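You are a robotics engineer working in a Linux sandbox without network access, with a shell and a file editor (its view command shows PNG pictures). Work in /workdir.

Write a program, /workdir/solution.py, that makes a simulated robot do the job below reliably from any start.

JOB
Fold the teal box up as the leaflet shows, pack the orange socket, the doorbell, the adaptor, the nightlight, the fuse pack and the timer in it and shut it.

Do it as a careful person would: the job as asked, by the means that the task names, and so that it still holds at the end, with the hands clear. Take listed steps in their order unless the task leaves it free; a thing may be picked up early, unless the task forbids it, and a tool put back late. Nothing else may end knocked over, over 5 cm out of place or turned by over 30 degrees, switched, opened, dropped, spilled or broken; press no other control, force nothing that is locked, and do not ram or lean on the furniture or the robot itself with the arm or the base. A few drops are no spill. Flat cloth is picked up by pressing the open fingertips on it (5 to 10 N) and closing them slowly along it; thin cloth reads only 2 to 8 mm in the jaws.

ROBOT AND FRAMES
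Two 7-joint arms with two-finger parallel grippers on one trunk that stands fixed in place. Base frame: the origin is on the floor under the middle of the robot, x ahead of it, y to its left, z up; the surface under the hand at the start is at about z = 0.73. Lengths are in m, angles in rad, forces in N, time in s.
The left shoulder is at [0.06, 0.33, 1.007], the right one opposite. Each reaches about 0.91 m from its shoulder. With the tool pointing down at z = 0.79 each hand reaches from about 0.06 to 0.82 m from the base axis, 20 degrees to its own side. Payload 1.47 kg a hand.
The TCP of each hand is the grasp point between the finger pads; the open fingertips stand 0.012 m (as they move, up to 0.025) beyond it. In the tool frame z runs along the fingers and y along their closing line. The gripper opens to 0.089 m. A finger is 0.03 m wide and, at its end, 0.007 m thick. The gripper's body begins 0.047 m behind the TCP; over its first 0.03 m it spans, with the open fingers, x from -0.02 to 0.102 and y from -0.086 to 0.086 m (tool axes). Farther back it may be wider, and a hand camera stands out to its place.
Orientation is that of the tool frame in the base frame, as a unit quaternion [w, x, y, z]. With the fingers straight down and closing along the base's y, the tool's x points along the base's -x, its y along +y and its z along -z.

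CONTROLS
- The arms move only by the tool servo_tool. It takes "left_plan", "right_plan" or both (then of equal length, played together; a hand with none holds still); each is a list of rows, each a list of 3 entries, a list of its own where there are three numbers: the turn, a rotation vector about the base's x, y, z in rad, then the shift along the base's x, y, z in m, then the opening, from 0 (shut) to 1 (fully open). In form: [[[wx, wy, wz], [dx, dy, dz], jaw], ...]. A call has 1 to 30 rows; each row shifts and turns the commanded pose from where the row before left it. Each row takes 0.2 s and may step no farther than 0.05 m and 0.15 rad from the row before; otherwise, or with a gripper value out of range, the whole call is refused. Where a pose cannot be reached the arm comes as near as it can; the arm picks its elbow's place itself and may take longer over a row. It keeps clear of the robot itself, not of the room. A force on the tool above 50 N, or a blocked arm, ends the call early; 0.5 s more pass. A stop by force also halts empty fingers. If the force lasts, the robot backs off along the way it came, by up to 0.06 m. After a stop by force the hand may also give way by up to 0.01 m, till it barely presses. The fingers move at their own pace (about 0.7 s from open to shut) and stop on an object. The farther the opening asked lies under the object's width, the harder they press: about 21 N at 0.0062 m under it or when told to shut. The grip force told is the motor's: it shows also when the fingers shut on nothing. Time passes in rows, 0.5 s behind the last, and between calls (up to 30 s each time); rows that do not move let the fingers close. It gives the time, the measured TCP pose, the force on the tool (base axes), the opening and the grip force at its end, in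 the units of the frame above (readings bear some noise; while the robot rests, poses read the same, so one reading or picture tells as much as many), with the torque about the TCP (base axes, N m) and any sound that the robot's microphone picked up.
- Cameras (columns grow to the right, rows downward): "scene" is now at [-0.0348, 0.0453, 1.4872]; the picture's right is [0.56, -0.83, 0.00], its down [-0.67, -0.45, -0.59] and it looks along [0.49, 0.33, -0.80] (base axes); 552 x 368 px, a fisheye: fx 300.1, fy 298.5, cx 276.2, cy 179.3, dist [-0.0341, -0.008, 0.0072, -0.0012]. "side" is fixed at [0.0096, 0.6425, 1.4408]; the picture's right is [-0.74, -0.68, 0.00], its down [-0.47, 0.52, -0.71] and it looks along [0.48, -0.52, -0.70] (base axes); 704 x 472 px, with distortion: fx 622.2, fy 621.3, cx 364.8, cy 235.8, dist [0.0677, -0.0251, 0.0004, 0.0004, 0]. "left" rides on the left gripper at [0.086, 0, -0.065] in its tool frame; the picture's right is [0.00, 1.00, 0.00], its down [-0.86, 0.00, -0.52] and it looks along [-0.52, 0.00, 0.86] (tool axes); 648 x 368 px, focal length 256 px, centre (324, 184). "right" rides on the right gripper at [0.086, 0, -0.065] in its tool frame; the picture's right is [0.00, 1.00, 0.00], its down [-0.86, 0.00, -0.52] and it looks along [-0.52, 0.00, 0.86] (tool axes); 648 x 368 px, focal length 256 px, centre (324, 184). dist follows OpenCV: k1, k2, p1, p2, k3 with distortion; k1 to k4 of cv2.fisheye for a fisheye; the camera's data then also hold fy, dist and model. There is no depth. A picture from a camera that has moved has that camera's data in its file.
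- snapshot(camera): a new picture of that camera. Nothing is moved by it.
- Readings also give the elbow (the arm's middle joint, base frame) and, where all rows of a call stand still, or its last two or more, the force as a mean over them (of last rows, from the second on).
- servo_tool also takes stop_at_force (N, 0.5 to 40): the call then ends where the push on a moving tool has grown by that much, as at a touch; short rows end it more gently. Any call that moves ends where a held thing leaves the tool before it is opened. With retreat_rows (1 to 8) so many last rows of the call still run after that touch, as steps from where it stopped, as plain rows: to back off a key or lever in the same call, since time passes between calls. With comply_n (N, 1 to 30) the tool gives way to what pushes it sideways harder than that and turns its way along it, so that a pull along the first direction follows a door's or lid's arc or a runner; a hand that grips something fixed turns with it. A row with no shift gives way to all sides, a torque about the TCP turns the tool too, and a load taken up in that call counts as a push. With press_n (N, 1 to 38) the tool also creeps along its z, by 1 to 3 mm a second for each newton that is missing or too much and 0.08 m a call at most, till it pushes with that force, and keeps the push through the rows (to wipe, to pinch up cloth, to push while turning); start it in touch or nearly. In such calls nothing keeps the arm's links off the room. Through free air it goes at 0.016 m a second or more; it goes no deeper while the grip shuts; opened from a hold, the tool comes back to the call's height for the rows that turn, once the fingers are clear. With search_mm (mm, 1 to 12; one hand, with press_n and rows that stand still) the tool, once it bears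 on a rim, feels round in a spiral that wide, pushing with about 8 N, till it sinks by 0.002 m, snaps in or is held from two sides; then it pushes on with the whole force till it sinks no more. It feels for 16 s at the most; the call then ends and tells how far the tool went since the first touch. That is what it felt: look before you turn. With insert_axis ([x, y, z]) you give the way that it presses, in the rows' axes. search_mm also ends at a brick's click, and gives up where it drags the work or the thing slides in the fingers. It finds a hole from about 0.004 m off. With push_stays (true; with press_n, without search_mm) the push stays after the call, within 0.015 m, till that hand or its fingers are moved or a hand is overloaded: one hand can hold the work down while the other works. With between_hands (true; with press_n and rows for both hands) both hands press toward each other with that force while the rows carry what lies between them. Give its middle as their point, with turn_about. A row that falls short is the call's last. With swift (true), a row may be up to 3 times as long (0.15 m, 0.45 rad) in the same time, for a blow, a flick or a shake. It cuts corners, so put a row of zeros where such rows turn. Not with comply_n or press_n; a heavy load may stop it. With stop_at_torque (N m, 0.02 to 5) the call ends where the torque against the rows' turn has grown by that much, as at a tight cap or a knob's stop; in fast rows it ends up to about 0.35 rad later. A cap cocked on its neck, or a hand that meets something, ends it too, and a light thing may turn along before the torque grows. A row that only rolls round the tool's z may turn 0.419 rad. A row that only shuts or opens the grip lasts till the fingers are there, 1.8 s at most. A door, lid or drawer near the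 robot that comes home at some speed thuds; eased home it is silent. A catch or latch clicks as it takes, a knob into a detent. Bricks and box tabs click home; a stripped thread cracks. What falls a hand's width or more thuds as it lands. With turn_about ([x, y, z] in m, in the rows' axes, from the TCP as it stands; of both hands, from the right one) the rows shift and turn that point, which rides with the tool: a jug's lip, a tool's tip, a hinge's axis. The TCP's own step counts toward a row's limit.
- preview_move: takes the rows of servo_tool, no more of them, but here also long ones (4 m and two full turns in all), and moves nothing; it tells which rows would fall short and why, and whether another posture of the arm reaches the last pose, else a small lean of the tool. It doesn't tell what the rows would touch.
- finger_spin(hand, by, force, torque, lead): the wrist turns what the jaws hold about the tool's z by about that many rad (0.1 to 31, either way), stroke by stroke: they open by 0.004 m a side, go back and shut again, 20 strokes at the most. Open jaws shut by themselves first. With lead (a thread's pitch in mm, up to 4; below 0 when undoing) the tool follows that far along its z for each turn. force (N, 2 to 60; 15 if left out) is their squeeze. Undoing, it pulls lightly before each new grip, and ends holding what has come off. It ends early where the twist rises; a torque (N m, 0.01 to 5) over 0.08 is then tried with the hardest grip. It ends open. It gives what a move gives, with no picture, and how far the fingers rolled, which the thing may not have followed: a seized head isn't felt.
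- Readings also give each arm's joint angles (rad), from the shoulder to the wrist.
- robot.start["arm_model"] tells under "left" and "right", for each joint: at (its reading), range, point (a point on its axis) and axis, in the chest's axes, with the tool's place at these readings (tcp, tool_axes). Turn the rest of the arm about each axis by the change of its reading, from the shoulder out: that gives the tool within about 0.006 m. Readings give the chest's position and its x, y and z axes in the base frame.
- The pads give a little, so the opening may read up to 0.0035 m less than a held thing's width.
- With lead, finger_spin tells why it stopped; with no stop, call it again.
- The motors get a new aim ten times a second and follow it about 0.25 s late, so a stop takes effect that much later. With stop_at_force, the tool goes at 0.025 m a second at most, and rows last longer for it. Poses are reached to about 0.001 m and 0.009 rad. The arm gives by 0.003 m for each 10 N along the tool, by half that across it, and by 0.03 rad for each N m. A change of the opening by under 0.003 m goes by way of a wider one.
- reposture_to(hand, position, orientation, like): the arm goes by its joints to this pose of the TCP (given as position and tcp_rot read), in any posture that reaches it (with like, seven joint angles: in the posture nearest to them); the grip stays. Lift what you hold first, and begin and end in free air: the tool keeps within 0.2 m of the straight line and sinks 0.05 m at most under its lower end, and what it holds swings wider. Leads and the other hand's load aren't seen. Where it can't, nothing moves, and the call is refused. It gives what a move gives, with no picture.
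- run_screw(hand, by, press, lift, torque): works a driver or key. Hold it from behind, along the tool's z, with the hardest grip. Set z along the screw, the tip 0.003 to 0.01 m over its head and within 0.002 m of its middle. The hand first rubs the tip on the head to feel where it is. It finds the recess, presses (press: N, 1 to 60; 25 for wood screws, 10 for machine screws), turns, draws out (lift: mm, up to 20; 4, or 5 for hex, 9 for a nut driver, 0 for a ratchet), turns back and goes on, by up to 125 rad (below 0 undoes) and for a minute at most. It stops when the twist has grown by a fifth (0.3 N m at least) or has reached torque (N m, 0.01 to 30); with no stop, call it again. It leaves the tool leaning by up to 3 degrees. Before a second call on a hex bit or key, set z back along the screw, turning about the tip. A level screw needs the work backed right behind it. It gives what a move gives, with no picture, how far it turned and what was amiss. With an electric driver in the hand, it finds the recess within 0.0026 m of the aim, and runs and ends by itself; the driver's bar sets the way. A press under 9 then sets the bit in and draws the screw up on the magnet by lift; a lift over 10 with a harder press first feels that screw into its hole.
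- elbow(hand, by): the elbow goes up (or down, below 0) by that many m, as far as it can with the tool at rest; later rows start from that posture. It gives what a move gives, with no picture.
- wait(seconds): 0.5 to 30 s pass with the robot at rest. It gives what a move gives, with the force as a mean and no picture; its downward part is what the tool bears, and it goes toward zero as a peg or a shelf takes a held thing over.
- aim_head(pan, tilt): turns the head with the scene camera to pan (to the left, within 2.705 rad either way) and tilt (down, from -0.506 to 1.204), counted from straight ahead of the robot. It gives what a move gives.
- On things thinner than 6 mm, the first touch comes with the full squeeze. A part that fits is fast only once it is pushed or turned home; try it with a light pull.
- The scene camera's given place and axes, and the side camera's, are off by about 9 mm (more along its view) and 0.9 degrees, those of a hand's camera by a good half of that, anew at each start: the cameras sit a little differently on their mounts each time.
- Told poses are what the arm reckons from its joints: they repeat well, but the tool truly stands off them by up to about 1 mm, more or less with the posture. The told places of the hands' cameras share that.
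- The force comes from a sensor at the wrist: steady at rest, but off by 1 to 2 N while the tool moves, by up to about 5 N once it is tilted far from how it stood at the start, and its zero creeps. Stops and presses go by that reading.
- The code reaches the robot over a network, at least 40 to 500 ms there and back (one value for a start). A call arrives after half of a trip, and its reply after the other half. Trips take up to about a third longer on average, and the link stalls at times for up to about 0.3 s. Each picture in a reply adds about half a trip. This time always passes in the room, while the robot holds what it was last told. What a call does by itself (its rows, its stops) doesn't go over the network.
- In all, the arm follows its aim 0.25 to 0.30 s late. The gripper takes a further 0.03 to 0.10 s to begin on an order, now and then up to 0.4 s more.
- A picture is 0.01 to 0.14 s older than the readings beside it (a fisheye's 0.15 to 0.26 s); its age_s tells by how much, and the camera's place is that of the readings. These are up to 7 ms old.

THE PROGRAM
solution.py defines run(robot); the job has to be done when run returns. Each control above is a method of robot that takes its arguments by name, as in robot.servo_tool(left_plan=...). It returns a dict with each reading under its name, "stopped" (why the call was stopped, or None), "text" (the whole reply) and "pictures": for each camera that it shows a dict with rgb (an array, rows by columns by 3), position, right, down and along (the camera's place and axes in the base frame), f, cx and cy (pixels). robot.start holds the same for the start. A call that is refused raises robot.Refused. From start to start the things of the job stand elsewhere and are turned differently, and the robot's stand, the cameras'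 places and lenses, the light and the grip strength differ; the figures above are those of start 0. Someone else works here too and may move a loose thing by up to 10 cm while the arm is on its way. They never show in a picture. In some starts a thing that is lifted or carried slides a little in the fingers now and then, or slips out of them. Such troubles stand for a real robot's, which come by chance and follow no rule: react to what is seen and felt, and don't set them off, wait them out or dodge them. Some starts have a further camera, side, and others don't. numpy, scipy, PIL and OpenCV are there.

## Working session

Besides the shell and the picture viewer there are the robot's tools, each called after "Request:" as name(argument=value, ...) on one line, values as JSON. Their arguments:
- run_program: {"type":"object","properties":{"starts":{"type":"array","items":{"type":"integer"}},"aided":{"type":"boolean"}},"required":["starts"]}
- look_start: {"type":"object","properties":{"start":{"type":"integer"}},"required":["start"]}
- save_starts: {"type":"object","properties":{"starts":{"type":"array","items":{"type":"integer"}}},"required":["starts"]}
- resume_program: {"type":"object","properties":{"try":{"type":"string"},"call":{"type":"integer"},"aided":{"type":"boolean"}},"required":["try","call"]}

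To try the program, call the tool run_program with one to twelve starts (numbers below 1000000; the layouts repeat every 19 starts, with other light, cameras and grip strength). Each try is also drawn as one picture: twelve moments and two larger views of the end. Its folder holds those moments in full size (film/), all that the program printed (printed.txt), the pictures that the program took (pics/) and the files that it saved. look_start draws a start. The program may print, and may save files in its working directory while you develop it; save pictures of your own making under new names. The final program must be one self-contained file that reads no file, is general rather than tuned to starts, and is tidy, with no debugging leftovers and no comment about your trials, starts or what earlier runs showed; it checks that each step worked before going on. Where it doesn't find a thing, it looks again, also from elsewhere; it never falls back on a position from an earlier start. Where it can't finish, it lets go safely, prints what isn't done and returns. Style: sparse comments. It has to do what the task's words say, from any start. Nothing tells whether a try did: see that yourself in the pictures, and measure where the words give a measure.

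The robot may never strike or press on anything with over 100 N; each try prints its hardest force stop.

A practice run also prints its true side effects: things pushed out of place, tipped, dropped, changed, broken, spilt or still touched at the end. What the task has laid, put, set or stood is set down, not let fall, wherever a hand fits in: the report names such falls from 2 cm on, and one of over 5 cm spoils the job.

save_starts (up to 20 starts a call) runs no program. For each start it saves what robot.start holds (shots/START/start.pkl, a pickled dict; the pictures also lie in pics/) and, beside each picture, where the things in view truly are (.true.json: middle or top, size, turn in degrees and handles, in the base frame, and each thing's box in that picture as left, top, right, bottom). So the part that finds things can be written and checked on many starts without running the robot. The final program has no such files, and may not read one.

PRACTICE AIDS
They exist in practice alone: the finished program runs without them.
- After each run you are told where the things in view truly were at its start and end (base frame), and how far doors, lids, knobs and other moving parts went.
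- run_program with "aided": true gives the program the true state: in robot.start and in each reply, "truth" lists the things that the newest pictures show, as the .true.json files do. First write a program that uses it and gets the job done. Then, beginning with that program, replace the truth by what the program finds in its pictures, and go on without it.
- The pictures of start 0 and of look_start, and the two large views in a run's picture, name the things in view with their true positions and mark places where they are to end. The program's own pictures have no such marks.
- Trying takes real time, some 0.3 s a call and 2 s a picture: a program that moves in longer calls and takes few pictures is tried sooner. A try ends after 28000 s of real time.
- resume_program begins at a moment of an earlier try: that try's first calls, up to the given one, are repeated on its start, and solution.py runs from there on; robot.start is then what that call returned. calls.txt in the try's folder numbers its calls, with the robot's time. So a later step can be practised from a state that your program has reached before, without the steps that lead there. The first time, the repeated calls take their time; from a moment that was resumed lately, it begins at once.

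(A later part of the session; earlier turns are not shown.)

```bash
cd /workdir && cat dev/items.py
```

```text
Grip = namedtuple('Grip', 'az lean tilt spare rise shift room', defaults=(0, 0, 0))

# Where the middle of each body goes (u, v, yaw), how the jaws take it, and from how far it is pushed there.
SLOTS = {'nightlight': (41, -50, 0, 0, 27),
         'orange socket': (-36, -49.5, 0, 0, 27),
         'doorbell': (-5, 44.5, 0, 90, 0),
         'fuse pack': (-4, -0.5, 90, 0, 0),
         'adaptor': (-63, 4, 0, 0, 0),
         'timer': (59, 10, 180, 0, 0)}


def span_of(thing, grip):
    return thing.length if grip.az % 180 else thing.width


def hand_at(thing, frame, grip, spare=None):
    """The hand's pose on a thing: open by `spare` mm more than it needs, or else gripping."""
    span = span_of(thing, grip)
    low = 16 * sin(abs(grip.lean)) + (span / 2 + 15) * sin(abs(grip.tilt))
    axes = turn(z=grip.az) @ aim(0, grip.lean, grip.tilt)
    return frame.pose((0, 0, max(9, 4 + low) + grip.rise), axes, span + (spare or 0), (grip.shift, 0, 0), spare is None)


def obstacles(job, but):
    things = [frame.point(job.things[name].shell) for name, frame in job.places.items() if name != but]
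    walls = [job.card.frames[name].point(panel.rim) for name, panel in PANELS.items()]
    points = np.vstack([job.table.leaflet, *things, *walls])
    return points[points[:, 2] > TABLE + 0.008]


def best_grip(job, name, to_pack, missed=()):
    """The best grip on the thing where it lies, or None. To pack it, it has to lie flat and the hand to stand upright."""
    thing, frame, points = job.things[name], job.places[name], obstacles(job, name)
    tight = job.in_tray(frame.origin)
    least = -4 * (not thing.flat) if tight else 2 if to_pack else -9
    spares = (12,) if to_pack and not tight and name not in job.fallen else (12, 6)
    if to_pack:
        grips = [Grip(SLOTS[name][3] + az, 0, 0, spare) for az in (0, 180) for spare in spares if thing.flat]
    elif thing.flat:
        grips = [Grip(az, lean, tilt, spare) for az in range(0, 360, 180 if thing.pins or thing.length > 70 else 90)
                 for lean in (0, -12, 12, -24, 24, -36) for tilt in (0, -10, 10) for spare in spares]
    else:
        grips = [Grip(az, lean, tilt, spare, rise) for az in range(0, 360, 180 if thing.length > 70 else 90)
                 for lean in (0, -15, 15) for tilt in (0, -10, 10) for spare in (18, 8)
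                 for rise in np.arange(0, max(thing.height - 19, 1), 14)]
    if tight and not to_pack:
        grips = [grip._replace(shift=shift) for grip in grips for shift in (0, -10, 10)]
    ranked = []
    for grip in grips:
        pose = hand_at(thing, frame, grip, grip.spare)
        room = clearance(pose, points)
        if room > least and within_reach('left', pose) and within_reach('left', drawn_back(pose, 120)):
            cost = abs(grip.lean) + 4 * abs(grip.tilt) + abs(angles_of('left', pose)[0] + 20) / 20 + 2 * grip.rise
            cost += (0 if thing.flat else span_of(thing, grip)) + 40 * max(0, 2 - room) + 3 * abs(grip.shift)
            cost += 60 * sum((grip.az - old.az) % 180 == 0 and grip.rise == old.rise for old in missed)
            ranked.append((cost - 2 * min(room, 12) - 1.5 * grip.spare, grip._replace(room=room)))
    return min(ranked)[1] if ranked else None


def close_in(job, name, grip, looks):
    """Brings the open hand over the thing, looking at it on the way. Tells whether it still lies as it did."""
    for back in (120, 42)[:looks]:
        last = job.places[name]
        pose = drawn_back(hand_at(job.things[name], last, grip, grip.spare), back)
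        job.travel(left=job.way_to(pose, 150) if back > 42 else pose)
        if not job.things[name].flat:
            return True
        if not job.spot_close(name, job.view('left')):
            job.look_again(name)
            return False
        thing, now = job.things[name], job.places[name]
        if not thing.pins and cos(now.yaw - last.yaw) < 0:
            now = job.places[name] = now.sub((0, 0, 0), turn(z=180))
        if np.linalg.norm(now.origin - last.origin) > 0.012 or cos(now.yaw - last.yaw) < cos(12):
            return False
    return clearance(hand_at(thing, now, grip, grip.spare), obstacles(job, name)) > min(grip.room - 3, 0)


def grasp(job, name, grip):
    """Lowers the hand and shuts it. A fallen thing is taken as it comes, and may prove not to lie flat."""
    thing, frame, fallen = job.things[name], job.places[name], name in job.fallen
    pose, span = hand_at(thing, frame, grip, grip.spare), span_of(thing, grip)
    job.move(left=[drawn_back(pose, back) for back in ((40, 25) if thing.flat else (100, 70))], step=15, rest=0)
    touched = job.move(left=pose, stop_at_force=5)
    if fallen or not touched:
        job.move(left=raised(job.at['left'], 4)._replace(gap=0.) if touched else hand_at(thing, frame, grip), rest=3)
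        fits = not touched and span - 5.5 < job.gap('left') < span + 3.5
        if (fits or fallen) and job.grasps('left', 14, FULL_GAP):
            if not (fits and thing.flat):
                held = job.gap('left') + 3
                job.things[name] = thing.toppled(*((held, thing.width) if grip.az % 180 else (thing.length, held)), 38)
            return True
        job.jaws(left=pose.gap)
    job.move(left=drawn_back(pose, 45), step=15)
    return False


def take(job, name, to_pack):
    """Picks the thing up and gives the grip, or None if no such grip takes it from where it lies."""
    missed = []
    for attempt in range(6):
        grip = best_grip(job, name, to_pack, missed)
        if grip is None or attempt and grip.room < 0 and job.things[name].flat:
            return None
        if close_in(job, name, grip, 1 if attempt in (3, 5) else 2):
            if grasp(job, name, grip):
                return grip
            missed.append(grip)
            if not job.things[name].flat:
                job.look_again(name)


def carry(job, name, pose, height):
    """Takes the held thing there over the bare table, round the other things where it can."""
    way = job.way_to(pose, height)
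    leg = len(way) - 1 if job.in_tray(way[0].p) else 1
    start, end = way[leg - 1], way[leg]
    grid, tall = PLAN[::4, ::4].reshape(-1, 3), obstacles(job, name)
    x, y, _ = grid.T
    inner = (x > max(0.3, job.table.edge + 0.05)) & (y < 0.47) & (y > min(start.p[1], end.p[1]) - 0.03)
    turns = np.vstack([(start.p + end.p) / 2, grid[inner & job.on_table(grid)]])
    turns[:, 2] = turns[0, 2]
    tall, cost = KDTree(tall[tall[:, 2] > TABLE + 0.07, :2]), 0
    for point in (start.p, end.p):
        passed = np.linspace(point, turns, 16)
        risk = np.clip((job.things[name].length / 2 + 20 - job.room_around(name, passed)) / 25, 0, 1)
        risk += np.maximum(0.125 - tall.query(passed[..., :2])[0], 0) * 200
        cost += np.linalg.norm(turns - point, axis=1) * (1 + 6 * risk.mean(0))
    middle = Pose(turns[cost.argmin()], aim(*(angles_of('left', start) + angles_of('left', end)) / 2), 0.)
    if cost.argmin() and within_reach('left', middle) and not job.in_tray(end.p):
        way.insert(leg, middle)
    job.travel(left=way)


def set_down(job, name, grip, frame):
    """Lowers the held thing till it touches and lets go, unless it has met something well above its place."""
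    thing = job.things[name]
    pose = hand_at(thing, frame, grip)
    job.move(left=raised(pose, 28 if thing.flat else 55), step=15, rest=0)
    job.move(left=raised(pose, -4), stop_at_force=4)
    if job.at['left'].p[2] > pose.p[2] + 0.013 and thing.flat:
        return False
    job.jaws(left=span_of(thing, grip) + 4)
    job.move(left=drawn_back(job.at['left'], 28), step=15, rest=0)
    job.places[name] = frame
    return True


def in_the_way(job, points):
    """Whether any of the points lies where the blank is, or where it will slide and be folded."""
    corners = [job.box.point([(u, v, 0) for u in (-150, 150) for v in (-330, 205)]),
               folding_place(job.table).point([(u, v, 0) for u in (-330, 330) for v in (-400, 225)])]
    zone = cv2.convexHull(np.vstack(corners)[:, :2].astype(np.float32))
    return any(cv2.pointPolygonTest(zone, tuple(p[:2]), False) > 0 for p in points)


def free_spot(job, name, grip):
    """A place out of the way of the folding, with room around it for the fingers."""
    thing, points, start = job.things[name], obstacles(job, name), job.places[name].origin
    points = points[points[:, 1] > 0.1]
    room = cv2.distanceTransform(job.table.bare, cv2.DIST_L2, 3) * 0.005
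    x, y = PLAN[..., 0], PLAN[..., 1]
    usable = (y > 0.27) & (y < 0.46) & (x > max(0.3, job.table.edge + 0.05)) & (x < 0.72) & (room > 0.02)
    upright = Grip(SLOTS[name][3] + grip.az // 180 * 180, 0, 0, 12)
    ranked = [(-99, None)]
    for point in PLAN[::3, ::3][usable[::3, ::3]]:
        for az in (0, -45, -90, 45) if thing.flat else (0,):
            frame = Frame(point, turn(z=az - grip.az))
            poses, shell = [hand_at(thing, frame, g, 12) for g in (grip, upright)], frame.point(thing.shell[::3])
            if not (within_reach('left', poses[0]) and np.linalg.norm(wrist_of('left', poses[1])) > 0.25):
                continue
            if in_the_way(job, shell - (0, 0.012, 0)):
                continue
            apart = np.linalg.norm(shell[:, None] - points[::2], axis=2).min() * 1000
            worth = min(apart - 8, 30, *(clearance(pose, points) + 10 for pose in poses))
            ranked.append((worth - 40 * np.linalg.norm(point - start) - 300 * max(0, point[1] - 0.42), frame))
    worth, frame = likeliest(ranked)
    if worth < -5:
        raise Failed(f'there is no room to put the {name} aside')
    return frame


def put_aside(job, name, grip=None):
    """Sets the thing down on a free spot; a toppled one on the slant, so that it sinks onto a broad face."""
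    grip = grip or take(job, name, False)
    if grip is None:
        return
    thing, height = job.things[name], (job.at['left'].p[2] - TABLE) * 1000
    grip = grip._replace(tilt=0) if thing.flat else Grip(grip.az, 0, -45, 12)
    for attempt in range(3):
        goal = free_spot(job, name, grip)
        carry(job, name, raised(hand_at(thing, goal, grip), 35 if thing.flat else 55),
              height + (75 if job.in_tray(job.at['left'].p, 50) else 38))
        if set_down(job, name, grip, goal):
            return job.look_again(name)
        job.table.bare[np.linalg.norm(PLAN - goal.origin, axis=2) < 0.04] = 0
    raise Failed(f'the {name} could not be put aside')


def shove(job, name):
    """Pushes a thing that the jaws can't get round out from between the others. Tells whether there was a way."""
    thing, frame, points = job.things[name], job.places[name], obstacles(job, name)
    ranked = [(-99, None)]
    for az, by, turned in product(range(0, 360, 90), (25, 40, 55), (90, -90)):
        along = frame.sub((0, 0, 0), turn(z=az))
        behind = along.local(frame.point(thing.shell))[:, 0].min() - 11
        way = [along.pose((behind + x, 0, 7), aim(turned)) for x in (-6, by, by - 5)]
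        passed = [frame.carried(along, along.sub((x, 0, 0))) for x in (by / 4, by / 2, by)]
        x, y, _ = passed[-1].origin
        if (job.table.edge + 0.05 < x < max(0.68, frame.origin[0]) and y < 0.47 and clearance(way[0], points) > 0
                and all(within_reach('left', pose) for pose in way)):
            room = max(clearance(hand_at(thing, passed[-1], Grip(a, 0, 0, 12), 12), points) for a in (0, 180))
            hit = min(0, *(job.room_around(name, place.point(thing.shell)).min() for place in passed))
            awkward = abs(angles_of('left', way[0])[0] + 20) / 90
            ranked.append((min(room, 8) + 2 * hit - by / 20 - awkward, (way, passed[-1])))
    merit, plan = likeliest(ranked)
    if merit < -20:
        return False
    way, job.places[name] = plan
    job.travel(left=job.way_to(raised(way[0], 50), 80))
    if not job.move(left=way[0], stop_at_force=4):
        job.move(left=way[1:], stop_at_force=8)
    job.look_again(name)
    return True


def make_room(job, name):
    """Puts the thing aside or, if it is hemmed in, a neighbour that is easier to grip."""
    grips = {other: (best_grip(job, other, False), apart) for other, apart in job.neighbours(name).items()}
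    ease, other = max((min(grip.room, 2) - 10 * apart if grip else -99, other) for other, (grip, apart) in grips.items())
    if ease > -1 or job.in_tray(job.places[name].origin) or not shove(job, name):
        handle(job, put_aside, other)


def handle(job, action, name):
    try:
        action(job, name)
    except Slipped:
        job.fallen.add(name)
        job.things[name] = THINGS[name]
        job.places[name] = Frame.on_table(*job.at['left'].p[:2], job.places[name].yaw)
        job.look_again(name)


def misplaced(job):
    """The things that lie in the way, or can't be packed from where they lie."""
    return [name for name, frame in job.places.items()
            if best_grip(job, name, True) is None or in_the_way(job, frame.point(job.things[name].shell))]


def clear_space(job):
    def ease(name):
        grip = best_grip(job, name, False)
        return min(grip.room, 2) if grip else -99, job.places[name].origin[1]
    for attempt in range(10):
        names = misplaced(job)
        if not names:
            return
        make_room(job, max(names, key=ease))


def space_cleared(job):
    return not misplaced(job)


def choose_slot(job, name, grip, blocked):
    """The thing's slot in the box's frame and its push: near its own if there is room, else elsewhere, at need on top."""
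    def room(frame):
        pose = hand_at(thing, frame, grip, 4)
        return min(thing.beside(frame, lying).min(), clearance(pose, around)) if within_reach('left', pose) else -99

    def room_on_top(frame):
        feet = frame.point([(x * thing.length, y * thing.width, 0) for x in (-0.25, 0.25) for y in (-0.25, 0.25)])
        borne = np.any([job.things[other].beside(job.places[other], feet) < 0 for other in job.packed], 0).all()
        above = lying[lying[:, 2] > frame.origin[2] + 0.002]
        pose = hand_at(thing, frame, grip, 4)
        return min(thing.beside(frame, above).min(initial=9), clearance(pose, around)) if borne else -99

    def options(z, turns=(0, 90, 180, 270), span=200, step=3):
        judge, front, cost = (room, 60, 0) if z == CARD else (room_on_top, 35, 4)
        for turned in turns:
            low, high = np.sort(thing.shell @ turn(z=turned).T, 0)[[0, -1]]
            for x, y in product(np.arange(max(-81 - low[0], u - span), min(81.5 - high[0], u + span), step),
                                np.arange(max(-63 - low[1], v - span), min(front - high[1], v + span), step)):
                tried = any(np.linalg.norm(np.subtract(place, (x, y, z))) < 5 * len(blocked) - 5 for place in blocked)
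                space = 0 if tried else judge(job.box.sub((x, y, z), turn(z=turned)))
                if space > 1:
                    yield min(space, 5) - cost - np.hypot(x - u, y - v) / 20, ((x, y, z), turned, 0)
    thing, (u, v, yaw, _, push) = THINGS[name], SLOTS[name]
    if not job.packed:
        return (u, v, CARD), yaw, push
    around = obstacles(job, name)
    around = around[np.linalg.norm(around - job.box.origin, axis=1) < 0.25]
    lying = np.vstack([job.places[other].point(points) for other in job.packed
                       for points in (job.things[other].top, job.things[other].shell)])
    own = job.box.sub((u, v, CARD), turn(z=yaw))
    if push and len(blocked) < 2 and min(room(own.sub((0, push, 0))), thing.beside(own, lying).min()) > -1.5:
        return (u, v, CARD), yaw, push
    ranked = list(options(CARD, [yaw], 6, 1)) or [*options(CARD), *options(UPPER_LAYER)]
    if not ranked:
        raise Failed(f'there is no room in the box for the {name}')
    return likeliest(ranked)[1]


def push_home(job, name, slot, by):
    thing, axes = THINGS[name], job.at['left'].axes

    def finger(off, z):
        return slot.pose((thing.pins / 4, thing.width / 2 + 12 + off, z), slot.axes.T @ axes)
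    job.move(left=[finger(by + 7, 37)] * 2 + [finger(by + 7, 9)], step=15)
    job.move(left=finger(0, 9), step=5)
    job.move(left=[finger(5, 11), finger(5, 35)], step=15, rest=0)


def pack(job, name, blocked):
    """Notes the thing as packed if it is then seen in its slot, and the slot as blocked if it doesn't go down."""
    thing, grip = THINGS[name], take(job, name, True)
    if grip is None:
        return make_room(job, name) if best_grip(job, name, False) or not job.in_tray(job.places[name].origin) else None
    if not job.things[name].flat:
        return put_aside(job, name, grip)
    place, yaw, push = choose_slot(job, name, grip, blocked)
    above = hand_at(thing, job.box.sub(place, turn(z=yaw)).sub((0, push, 68 - place[2])), grip)
    carry(job, name, above, 70 + (job.places[name].origin[2] - TABLE) * 1000)
    job.measure({})
    slot, box = job.box.sub(place, turn(z=yaw)), job.box
    if not set_down(job, name, grip, slot.sub((0, push, 0))):
        blocked.append(place)
        job.put_back('left')
        return job.look_again(name)
    if push:
        push_home(job, name, slot, push)
    views = job.views_from(left=job.lifted('left', 150)._replace(gap=FULL_GAP))
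    job.measure({}, views=views + [job.view('right')])
    slot = job.places[name] = slot.carried(box, job.box)
    if not job.spot(name, views, close=True):
        job.fallen.add(name)
        job.look_again(name)
    if job.things[name].flat and thing.beside(slot, job.places[name].point(thing.shell)).max() < 6:
        job.packed.append(name)


def lets_lid_pass(job, name):
    u, v, z = job.box.local(job.places[name].point(job.things[name].shell)).T
    return abs(u).max() < 85 and abs(v).max() < 66 and z.max() < 48


def pack_all(job):
    job.travel(right=job.box.pose((-270, 20, 200), aim(180), FULL_GAP))
    for name in SLOTS:
        blocked = []
        for attempt in range(10):
            if name in job.packed:
                break
            handle(job, partial(pack, blocked=blocked), name)
            may_stay = attempt > 4 and lets_lid_pass(job, name) or attempt == 9 and job.in_tray(job.places[name].origin)
            if may_stay and name not in job.packed:
                job.packed.append(name)
        if name not in job.packed:
            raise Failed(f'the {name} could not be packed')
```

```bash
cd /workdir && cat dev/fold.py dev/main.py
```

```text
HAND = {1: 'left', -1: 'right'}
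SIDES, WINGS = [('side', 1), ('side', -1)], [('wing', 1), ('wing', -1)]
EARS = [('ear', su, sv) for sv in (1, -1) for su in (1, -1)]


def facing(s, outward=0, lean=30):
    """Axes of the hand on side s, leaning away from the other hand, with its camera toward it."""
    return aim(-90 * s, outward * s, lean * s)


def look_down(job, scans, *states):
    return job.look({hand: job.box.pose((0, 125 * s, 105), facing(s, lean=38), FULL_GAP) for s, hand in HAND.items()},
                    scans, SIDES + EARS, states)


def slide_blank(job):
    """Holds the blank between fingers at both its ends and slides it."""
    def stop(box, s, out, z=None):
        v = (176.5 if s > 0 else 301.6) + 16 + out
        return box.pose((0, s * v, levels[s] if z is None else z), facing(s, lean=0), 36)
    box, goal, levels = job.box, folding_place(job.table), {}
    job.travel(**{hand: [job.lifted(hand, 150), stop(box, s, -35, 130), stop(box, s, -35, 15)] for s, hand in HAND.items()})
    for s, hand in HAND.items():
        job.move(**{hand: stop(box, s, -35, -6)}, stop_at_force=3)
        levels[s] = box.local(job.at[hand].p)[2] - tip_depth(36) - 2.6
    job.both(lambda s: [stop(box, s, -35, 12), stop(box, s, 7, 12), stop(box, s, 7), stop(box, s, -2)], step=12)
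    count = int(max(np.linalg.norm(goal.origin - box.origin) / 0.01, abs(goal.yaw - box.yaw) / 2)) + 2
    way = [Frame(box.origin + k * (goal.origin - box.origin), turn(z=box.yaw + k * (goal.yaw - box.yaw)))
           for k in np.linspace(0, 1, count)]
    job.both(lambda s: [stop(frame, s, -2) for frame in way] + [stop(goal, s, 7), stop(goal, s, 7, 20)], step=20)
    job.card = Card(goal)


def stands_at(job, goal):
    return np.linalg.norm(job.box.origin - goal.origin) < 0.014 and abs(job.box.yaw - goal.yaw) < 5


def blank_placed(job):
    look_down(job, {})
    return stands_at(job, folding_place(job.table))


def lift_sides(job):
    """Squeezes the blank between two pads, which then rise with the edges of the side walls."""
    def pad(s, u, z):
        return box.pose((u * s, 0, z), facing(s, 8, 35), 44.4, at=(-15, -22.2, -1.5))

    def height(s):
        return (job.measured(HAND[s]).p[2] - pad(s, 0, 0).p[2]) * 1000

    def squeeze():
        return (job.force('left') - job.force('right')) @ box.axes[:, 0] / 2
    box = job.box
    job.travel(**{hand: [pad(s, 147, 70), pad(s, 147, 12)] for s, hand in HAND.items()})
    for s, hand in HAND.items():
        job.move(**{hand: pad(s, 147, -8)}, stop_at_force=3)
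    floor = {s: height(s) + 0.3 for s in HAND}
    job.both(lambda s: pad(s, 147, floor[s]))
    zero, u, sag, last = squeeze(), 140, {1: 0, -1: 0}, 0
    for force, z in ((0, 0), (6, 0), (10, 0), (14, 5), (19, 7), (21, 9), (20, 14), (17, 20), (13, 26), (9, 33)):
        if force:
            u -= (force - squeeze() + zero) / 1.5 + np.sqrt(48.5 ** 2 - last ** 2) - np.sqrt(48.5 ** 2 - z ** 2)
        job.both(lambda s: pad(s, max(u, 112), floor[s] + z + sag[s]), step=10, rest=0)
        last = z
        for s in HAND if force else ():
            sag[s] += 0.9 * (floor[s] + z - height(s))
    job.both(lambda s: pad(s, 147, floor[s] + 20), step=10)


def fold_sides(job):
    def pad(s, angle, out=0, up=0):
        if angle <= 90:
            u, z = 89.9 + 48.5 * cos(angle) + 1.5 * sin(angle), 48.5 * sin(angle) - 8.5
        else:
            u, z = 91.5 + 38 * cos(angle) + 1.5 * sin(angle), 1.5 + 38 * sin(angle) - 1.5 * cos(angle)
        axes = facing(s, np.interp(angle, [0, 90, 160], [14, 10, 20]))
        return box.pose(((u + out) * s, 0, max(z, 5) + up), axes, 32, at=(-15, -16, -1.5))
    box = job.box
    job.travel(**{hand: [pad(s, 18, 10, 75), pad(s, 18, 10, 20)] for s, hand in HAND.items()})
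    job.both(lambda s: [pad(s, 18, 9)] + [pad(s, angle) for angle in np.linspace(18, 140, 22)], rest=2)
    job.wait(30)
    job.both(lambda s: [pad(s, angle) for angle in range(140, 65, -8)] + [pad(s, 68, 5, 70)])


def sides_stand(job, usual, least):
    """At the near side wall the right wrist stands nearly straight and may have flipped, so it is swung back."""
    job.move(left=job.lifted('left', 130), right=job.lifted('right', 130))
    job.swing('right', job.box.pose((0, -150, 130), facing(-1, lean=38)), (15, 0, 0, 145, 60, 42, -123))
    angles = look_down(job, dict.fromkeys(SIDES, range(0, usual + 30, 5)), dict.fromkeys(SIDES, usual))
    return min(angles[name] for name in SIDES) > least


def fold_ear(job, su, sv):
    """One hand holds the side wall while the other sweeps its ear inward, beyond square."""
    def holder(u, v, z, gap=40, **how):
        return box.pose((u * su, -v * sv, z), facing(-sv), gap, **how)

    def finger(u, v, z=28.7):
        return box.swung((u * su, v * sv, 48), turn(y=lean)).pose((u * su, v * sv, z), facing(sv))

    def sweep(angle):
        return finger(91.5 - 36 * sin(angle) + 1.5 * cos(angle) + 9 * np.tanh(4 * cos(angle)),
                      71 + 36 * cos(angle) + 1.5 * sin(angle) + 13 * np.tanh(2.5 * sin(angle)))
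    box, folding, holding = job.box, HAND[sv], HAND[-sv]
    most = (150 if sv > 0 else 160) + 5 * (job.card.angles['ear', su, sv] > 45)
    lean = np.clip(200 * (0.29 - box.point((126 * su, 0, 0))[0]), 0, 12)
    job.travel(**{holding: holder(93, 40, 100), folding: finger(126, 105, 100)})
    job.move(**{holding: [holder(93, 30, 50), holder(91.5, 30, 25)], folding: [finger(126, 105, 50), finger(126, 105)]},
             step=20)
    job.move(**{holding: holder(91.5, 30, 25, 3, grip=True)}, rest=3)
    job.move(**{folding: [sweep(angle) for angle in np.linspace(0, most, 20)]}, rest=2)
    if sv < 0:
        job.wait(15)
    job.move(**{folding: [sweep(angle) for angle in range(most, 60, -12)] + [finger(60, 115, 100)]})
    job.move(**{holding: [holder(91.5, 30, 25)] * 4 + [holder(91.5, 40, 100)]})


def ear_in(job, su, sv):
    """A front ear has to stay a little short of square, a back ear a little beyond."""
    name, (usual, least) = ('ear', su, sv), (77, 62) if sv > 0 else (96, 89)
    return look_down(job, {name: range(0, 121, 5)}, {name: usual})[name] > least


def side_grip(box, u, v, z, gap=3, **how):
    return box.pose((u, v, z), aim(-90, 0, -22), gap, **how)


def inner_tip(box, v, z, gap, lean=0, **how):
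    """The left hand with the tip of the finger on the tray's side at this place."""
    return box.pose((0, v, z), aim(0, 0, lean), gap, at=(0, gap / 2, 0), **how)


def roll_front(job):
    """Raises the front wall from below, rolls it over the ears and pinches the inner wall against it."""
    def knuckle(v, z, lean=30):
        return box.pose((0, v, z), aim(0, 0, lean), at=(0, 13, -13.3))

    def behind(angle):
        lean, share = np.interp(angle, [45, 100], [30, 10]), np.interp(angle, [45, 70], [0, 1])
        edge = knuckle(74.5 + 97 * cos(angle), 1.5 + 97 * sin(angle), lean)
        face = box.pose((0, 74.5 + 80 * cos(angle) + 1.5 * sin(angle), 1.5 + 80 * sin(angle) - 1.5 * cos(angle)),
                        aim(0, 0, lean), at=(0, 7, 0.7))
        return edge._replace(p=edge.p + share * (face.p - edge.p))
    box, job.clicks = job.box, 0
    holder, tip = partial(side_grip, box), partial(inner_tip, box)
    job.travel(right=[box.pose((60, -130, 130), aim(-90), 40), holder(93, -32, 120, 40)],
               left=[box.pose((0, 190, 130), aim(0)), knuckle(190, 80)])
    job.move(right=[holder(93, -22, 50, 40), holder(91.5, -22, 25, 40)], left=knuckle(190, 21), step=20)
    job.move(right=holder(91.5, -22, 25, grip=True), rest=3)
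    if not job.grasps('right', 1.2, 6):
        raise Failed('the side wall was missed')
    job.move(right=holder(88.5, -22, 60, grip=True), step=15)
    job.move(left=behind(12), step=8)
    slid = job.move(left=[behind(angle) for angle in range(16, 45, 4)], right=holder(91.5, -22, 25, grip=True),
                    step=8, stop_at_force=9)
    job.held.clear()
    if slid:
        raise Failed('the tray has slid in the jaws')
    job.move(left=[behind(angle) for angle in range(50, 101, 5)])
    job.move(left=[tip(58, 78, 0, 8), tip(50, 72, 0, 6), tip(44, 65, 0, 3), tip(40, 58, 0), tip(39, 56, 0, -3)])
    job.move(left=[tip(39, 56, gap, -3) for gap in range(8, 57, 8)], rest=2)
    job.move(left=[tip(39, 51, 56), tip(39, 45, 56)])
    job.move(left=[tip(39, 43, 45), tip(40, 38, 41), tip(42, 32, 38)])
    job.move(left=[tip(45, 26, 35), tip(47, 20, 32), tip(48, 13, 32), tip(49, 7, 32)])
    job.move(left=[tip(52, 7.5, 26), tip(55, 8, 21, grip=True)], rest=4)
    for k in range(1, 5):
        job.move(left=tip(55 + 2 * k, 8 + k, 21 - 2 * k, grip=True), rest=3)
    if not 6 < job.gap('left') < 12:
        raise Failed('the inner wall does not close against the front wall')


def fold_front(job):
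    """Light strokes down the double wall push its tabs into their slots, where they click; a press seats them."""
    def astride(z, gap):
        return inner_tip(job.box, 65.3, z, 9)._replace(gap=gap)

    def on_top(z):
        return job.box.pose((0, 70.5, z), aim(0))
    if job.card.angles['top'] > 45 and job.card.angles['front'] > 80:
        take_front(job)
    else:
        roll_front(job)
    for squeeze in (7.5, 7, 6):
        if job.clicks < 2:
            job.move(left=[astride(12, 18)] * 3 + [astride(22, 18), astride(22, 13), astride(22, squeeze)], step=8, rest=4)
            job.move(left=astride(8, squeeze), step=2, rest=3)
            job.jaws(left=18)
    job.jaws(left=40, right=40, rest=3)
    job.move(left=job.shifted('left', (0, 0, 60)), right=job.lifted('right', 145))
    if job.clicks:
        job.move(left=[on_top(70)] * 4 + [on_top(62)])
        job.move(left=on_top(30), stop_at_force=25)


def front_locked(job):
    locked = {'front': 89.5, 'top': 87, 'inner': 92, **dict.fromkeys(SIDES + EARS[:2], 89)}
    poses = {hand: job.box.pose((0, v, 130), aim(90 * SIDE[hand]), FULL_GAP) for hand, v in zip(HANDS, (100, -130))}
    angles = job.look(poses, {'front': range(0, 96, 5)}, SIDES + EARS[2:], (locked, {'front': 45, 'top': 60, 'inner': 50}))
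    return angles['front'] > 85 and angles['top'] > 70 and job.clicks > 0


def look_at_lid(job, scans, state, v=-170):
    return job.look({'left': job.box.pose((0, 80, 160), aim(90, 0, 20), FULL_GAP),
                     'right': job.box.pose((50, v, 250), aim(0), FULL_GAP)},
                    {'back': range(0, 71, 3), **scans}, ['lid'], (state,))


def tipped(box, angle):
    return box.swung((0, 76, 0), turn(x=-angle))


def front_grip(box, gap=9, up=0, lean=0):
    """The left hand astride the front wall; it grips unless a gap is given."""
    return box.pose((lean * (1.3 + up / 52), 71.5, 16 + abs(lean) / 4 + up), aim(0, lean), gap, grip=gap == 9)


def take_front(job, lean=0):
    box = job.box
    job.travel(left=[job.lifted('left', 130), front_grip(box, 40, 100, lean), front_grip(box, 40, 45, lean)])
    job.move(left=[front_grip(box, gap, 0, lean) for gap in (40, 20, 9)], step=20, rest=3)
    if not job.grasps('left', 6, 13):
        raise Failed('the front wall was missed')


def leave_front(job, lean=0):
    job.move(left=[front_grip(job.box, 36, 0, lean)] * 4 + [front_grip(job.box, 36, 50, lean)], step=20, rest=0)


def fold_back(job):
    """Tips the tray till a finger fits under the flap, and with it swings the lid and the back wall up."""
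    def knuckle(v, z):
        return box.pose((0, v, z), aim(0, 0, -45), at=(0, -13, -13.3))

    def behind(angle):
        along, across = np.array([0, -cos(angle), sin(angle)]), np.array([0, -sin(angle), -cos(angle)])
        hinge = (0, -74, 1.5) + 1.5 * across
        edge = knuckle(*(hinge + 212 * along)[1:])
        face = box.pose(hinge + np.interp(angle, [60, 90], [195, 165]) * along, aim(0, 0, -45), at=(0, -7, 0.7))
        return edge._replace(p=edge.p + np.interp(angle, [45, 70], [0, 1]) * (face.p - edge.p))
    box = job.box
    job.travel(right=[box.pose((0, -250, 150), aim(0)), knuckle(-325, 80)])
    job.move(right=knuckle(-325, 28), step=20)
    take_front(job)
    job.move(left=[front_grip(tipped(box, angle)) for angle in (2, 4, 6, 8)])
    job.move(right=behind(7), step=12)
    job.move(left=[front_grip(tipped(box, angle)) for angle in (6, 4, 2, 0)], right=[behind(a) for a in range(10, 41, 5)])
    job.move(right=[behind(angle) for angle in range(45, 106, 5)])
    job.wait(30)
    job.move(right=[behind(angle) for angle in range(100, 39, -10)])
    job.move(right=[knuckle(-290, 130), knuckle(-330, 200)])
    leave_front(job)


def back_up(job):
    return look_at_lid(job, {'lid': range(-4, 41, 4)}, {'back': 44, 'lid': 7})['back'] > 30


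def lid_frame(box, back, lid):
    """Origin in the lid's hinge, x along it, y out of the lid's inner face, z toward the flap."""
    return box.sub((0, -74 - 49 * cos(back), 1.5 + 49 * sin(back)), turn(x=90 - lid))


def flap_frame(lid, angle):
    return lid.sub((0, 0, 138), turn(x=-angle))


def wing_frame(lid, su, angle):
    return lid.swung((87 * su, 0, 0), turn(z=su * angle))


def fold_wings(job):
    """Tips the tray till the lid stands upright, and rolls each wing inward in the jaws."""
    def held(angle, gap=3, out=0, behind=0):
        return wing_frame(lid, su, angle).pose((su * (112 + out), -behind, 96 + out / 3), aim(90 - 90 * su, 20 * su),
                                               gap, grip=gap == 3)
    box, angles = job.box, job.card.angles
    job.travel(right=box.pose((0, -330, 250), aim(0)))
    take_front(job)
    job.move(left=[front_grip(tipped(box, angle)) for angle in range(5, 41, 5)])
    for su in (su for su in (1, -1) if angles['wing', su] < 35):
        x = min(0.40 - 0.04 * su, job.table.foot(np.array([-0.15, 0.1])).min() - (0.24 if su > 0 else 0.13))
        shown = tipped(Frame((x, -0.05, TABLE + 0.02), np.eye(3)), 40)
        lid, start = lid_frame(shown, angles['back'] + 2, angles['back'] + angles['lid'] + 2), angles['wing', su]
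        job.move(left=front_grip(shown), step=15)
        job.travel(right=[held(0, 60, 0, 130), held(0, 60, 45, 80), held(start, 60, 45)])
        job.move(right=held(start, 60), step=25)
        job.move(right=[held(start, gap) for gap in (45, 30, 15, 3)], rest=3)
        job.move(right=[held(angle) for angle in np.linspace(start, 108, 17)], rest=2)
        job.move(right=[held(angle) for angle in np.linspace(108, 55, 9)])
        job.move(right=[held(55, 20)] * 3 + [held(55, 20, 45), held(0, 20, 45), held(0, 20, 45, 80), held(0, 20, 0, 130)])
    job.travel(right=box.pose((0, -310, 230), aim(0)))
    job.move(left=[front_grip(tipped(box, angle)) for angle in range(40, -1, -5)], step=15)
    leave_front(job)


def wings_in(job):
    angles = look_at_lid(job, dict.fromkeys(WINGS, range(0, 91, 6)), dict.fromkeys(WINGS, 55))
    return min(angles[name] for name in WINGS) > 35


def fold_flap(job):
    def held(angle, gap=3, out=10):
        share = angle / 115
        lid = lid_frame(box, back - 11 * share, back + job.card.angles['lid'] - 5 * share)
        return flap_frame(lid, angle).pose((0, 0, out), aim(0), gap, grip=gap == 3)
    box, back, start = job.box, job.card.angles['back'], job.card.angles['flap']
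    take_front(job, -30)
    job.travel(right=[box.pose((0, -330, 250), aim(0), 60), held(start, 60, 70)])
    job.move(right=held(start, 60), step=20)
    job.move(right=[held(start, gap) for gap in (45, 30, 15, 3)], rest=3)
    job.move(right=[held(angle) for angle in np.linspace(start, 115, 20)], rest=5)
    job.move(right=[held(angle) for angle in np.linspace(115, 60, 10)])
    job.move(right=[held(60, 40)] * 4 + [held(60, 40, 70), box.pose((0, -200, 260), aim(0), 40)], step=20)
    leave_front(job, -30)


def flap_in(job):
    return look_at_lid(job, {'flap': range(0, 91, 6)}, {'back': 39, 'flap': 60}, -260)['flap'] > 40


def turn_box(job):
    """Carries the box by its front wall to where that wall faces the robot."""
    box, goal = job.box, packing_place(job.table)
    job.travel(right=over(0.35, -0.44, 270, -90))
    take_front(job, -30)
    way = [Frame(box.origin + k * (goal.origin - box.origin) + (0, 0, 0.004), turn(z=box.yaw + k * (goal.yaw - box.yaw)))
           for k in np.linspace(0, 1, 16)]
    job.move(left=[front_grip(frame, lean=-30) for frame in way + [goal]], step=15)
    job.settle(Card(goal, job.card.angles))
    leave_front(job, -30)


def look_across(job, scans, states=()):
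    return job.look({hand: job.box.pose((170 * s, 0, 180), aim(90 - 90 * s), FULL_GAP) for s, hand in HAND.items()},
                    scans, ['back', 'lid'], states)


def box_turned(job):
    look_across(job, {})
    return stands_at(job, packing_place(job.table))


def all_packed(job):
    look_across(job, {})
    return len(job.packed) == len(THINGS)


def lower_lid(job):
    """Each hand pushes a wing beyond square and, with the lid's edge in its fork, leads it into the tray."""
    def fork(su, lid_angle, wing=99, off=0, up=0):
        lid = lid_frame(box, min(89, back + (lid_angle - first) * 0.8), lid_angle)
        axes = aim(90 - su * np.interp(lid_angle, [51, 110], [125, 120]), 18 * su,
                   np.interp(lid_angle, [51, 110, 160], [-23, 0, 8]))
        gap = np.interp(lid_angle, [51, 65, 80, 125, 145, 162], [39, 32, 30, 31, 38, 40])
        gap += np.interp(lid_angle - first, [0, 14], [12, 0]) + off / 2
        p = wing_frame(lid, su, wing).point((su * (87 + np.interp(lid_angle, [145, 162], [24, 14])), -1.5, 100))
        return box.pose(box.local(p) + (su * off, 0, up), axes, gap, at=(-16, -su * gap / 2, 0))
    if job.box.origin[0] < packing_place(job.table).origin[0] - 0.03:
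        turn_box(job)
        look_across(job, {})
    box, back = job.box, job.card.angles['back']
    first = back + job.card.angles['lid']
    job.travel(**{hand: [fork(s, first, 55, 40, 110), fork(s, first, 55, 40)] for s, hand in HAND.items()})
    job.both(lambda s: [fork(s, first, wing) for wing in np.linspace(55, 99, 8)], step=8, rest=2)
    job.both(lambda s: [fork(s, angle) for angle in np.linspace(first, 126, 21)[1:]], rest=2)
    if job.both(lambda s: [fork(s, angle) for angle in range(129, 163, 3)], stop_at_force=8):
        job.both(lambda s: [fork(s, angle) for angle in range(130, 79, -5)] + [fork(s, 80, 55), fork(s, 80, 55, 40)], step=15)
        raise Failed('a wing does not go into the tray')
    job.wait(20)
    job.both(lambda s: [fork(s, 162, off=6, up=up) for up in (0, 8, 16)] + [fork(s, 162, off=30, up=70)], step=8)


def lid_turn(job):
    """How far the lid has come round from lying flat; at 180 degrees it is shut."""
    return job.card.angles['back'] + job.card.angles['lid']


def lid_beyond(job, least):
    states = [{'back': back, 'lid': lid, 'flap': flap, **dict.fromkeys(WINGS, wing)}
              for back, lid, flap, wing in ((45, 20, 61, 56), (90, 63, 61, 88), (88, 91, 88, 88))]
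    look_across(job, {'lid': range(0, 96, 5)}, states)
    return lid_turn(job) > least


def tuck_flap(job):
    """The right hand holds the lid ajar and backs the box, the left bends the flap in and presses the lid down."""
    def brace(ajar, off=0):
        top, foot = box.local(lid_frame(box, 90, 180 - ajar).point((0, -1.5, 68))), np.array([0, -75.5 - off, 28])
        d = top - foot
        return box.pose((top + foot) / 2, aim(180, 0, -np.degrees(np.arctan2(d[2], d[1]))), min(np.linalg.norm(d), FULL_GAP))

    def tuck(ajar, angle, off=0):
        flap = flap_frame(lid_frame(box, 90, 180 - ajar), angle)
        axes = aim(90, 20, np.interp(angle, [60, 100], [35, 18]))
        return box.pose(box.local(flap.point((0, -1.5 - off, 19))), axes, at=(-16, 0, 0))

    def top(z, u=0):
        return box.pose((u, 48, z), aim(90))
    if lid_turn(job) < 135:
        lower_lid(job)
        if not lid_beyond(job, 135):
            raise Failed('the lid does not stay down')
    box, ajar = job.box, np.clip(182 - lid_turn(job), 14, 22)
    if lid_turn(job) < 170:
        above = brace(30, 6)
        job.travel(left=box.pose((40, 110, 190), aim(90, 20, 30)),
                   right=[above._replace(p=above.p + (0, -0.05, 0.13)), raised(above, 50)])
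        job.swing('left', job.at['left'], (112, -50, -57, 160, -73, 54, -57))
        job.move(right=[above, brace(ajar + 5, 3), brace(ajar + 2), brace(ajar)], step=8)
        job.move(left=[tuck(ajar, 60, 25)] + [tuck(ajar, angle) for angle in range(60, 133, 4)], step=15, rest=3)
        lower = np.linspace(ajar, 14, 5)[1:]
        job.move(left=[tuck(angle, 132) for angle in lower], right=[brace(angle) for angle in lower], rest=2)
        away = tuck(14, 112)._replace(p=tuck(14, 112).p + box.axes @ (0, 0.025, 0.008))
        job.move(left=[tuck(14, angle) for angle in range(120, 87, -8)] + [away, raised(away, 50)], step=10)
    job.move(left=[top(130), top(98)])
    if job.move(left=top(52), stop_at_force=10) and box.local(job.at['left'].p)[2] - tip_depth(0) > 60:
        raise Failed('the flap does not go in')
    job.wait(30)
    job.move(left=[top(57), top(120), top(140, 130)], step=12,
             right=[job.shifted('right', box.axes @ by) for by in ((0, -12, 12), (0, -30, 100), (-130, -30, 120))])


STEPS = (('look over the table', Job.survey, Job.surveyed),
         ('clear a space', clear_space, space_cleared),
         ('slide the blank there', slide_blank, blank_placed),
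         ('lift the side walls', lift_sides, partial(sides_stand, usual=18, least=11)),
         ('fold the side walls up', fold_sides, partial(sides_stand, usual=81, least=68)),
         *((f'fold the {end} ear on the {side} side in', partial(fold_ear, su=su, sv=sv), partial(ear_in, su=su, sv=sv))
           for end, sv in (('front', 1), ('back', -1)) for side, su in (('far', 1), ('near', -1))),
         ('fold and lock the front wall', fold_front, front_locked),
         ('fold the back wall up', fold_back, back_up),
         ('fold the wings of the lid', fold_wings, wings_in),
         ('fold the flap', fold_flap, flap_in),
         ('turn the box', turn_box, box_turned),
         ('pack the things', pack_all, all_packed),
         ('lower the lid', lower_lid, partial(lid_beyond, least=135)),
         ('tuck the flap in', tuck_flap, partial(lid_beyond, least=174)))


def carry_out(job, name, act, check):
    for attempt in range(4):
        try:
            act(job)
        except Failed as trouble:
            print(f'Trouble while trying to {name}: {trouble}')
            job.let_go()
        if check(job):
            return
    raise Failed(f'four attempts to {name} have failed')


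def run(robot):
    job = Job(robot)
    for done, step in enumerate(STEPS):
        try:
            carry_out(job, *step)
        except Failed as trouble:
            job.let_go()
            print(f'Stopped: {trouble}. Not done: ' + ', '.join(name for name, *_ in STEPS[done:]))
            return
    print('The box is folded, packed and shut.')
```

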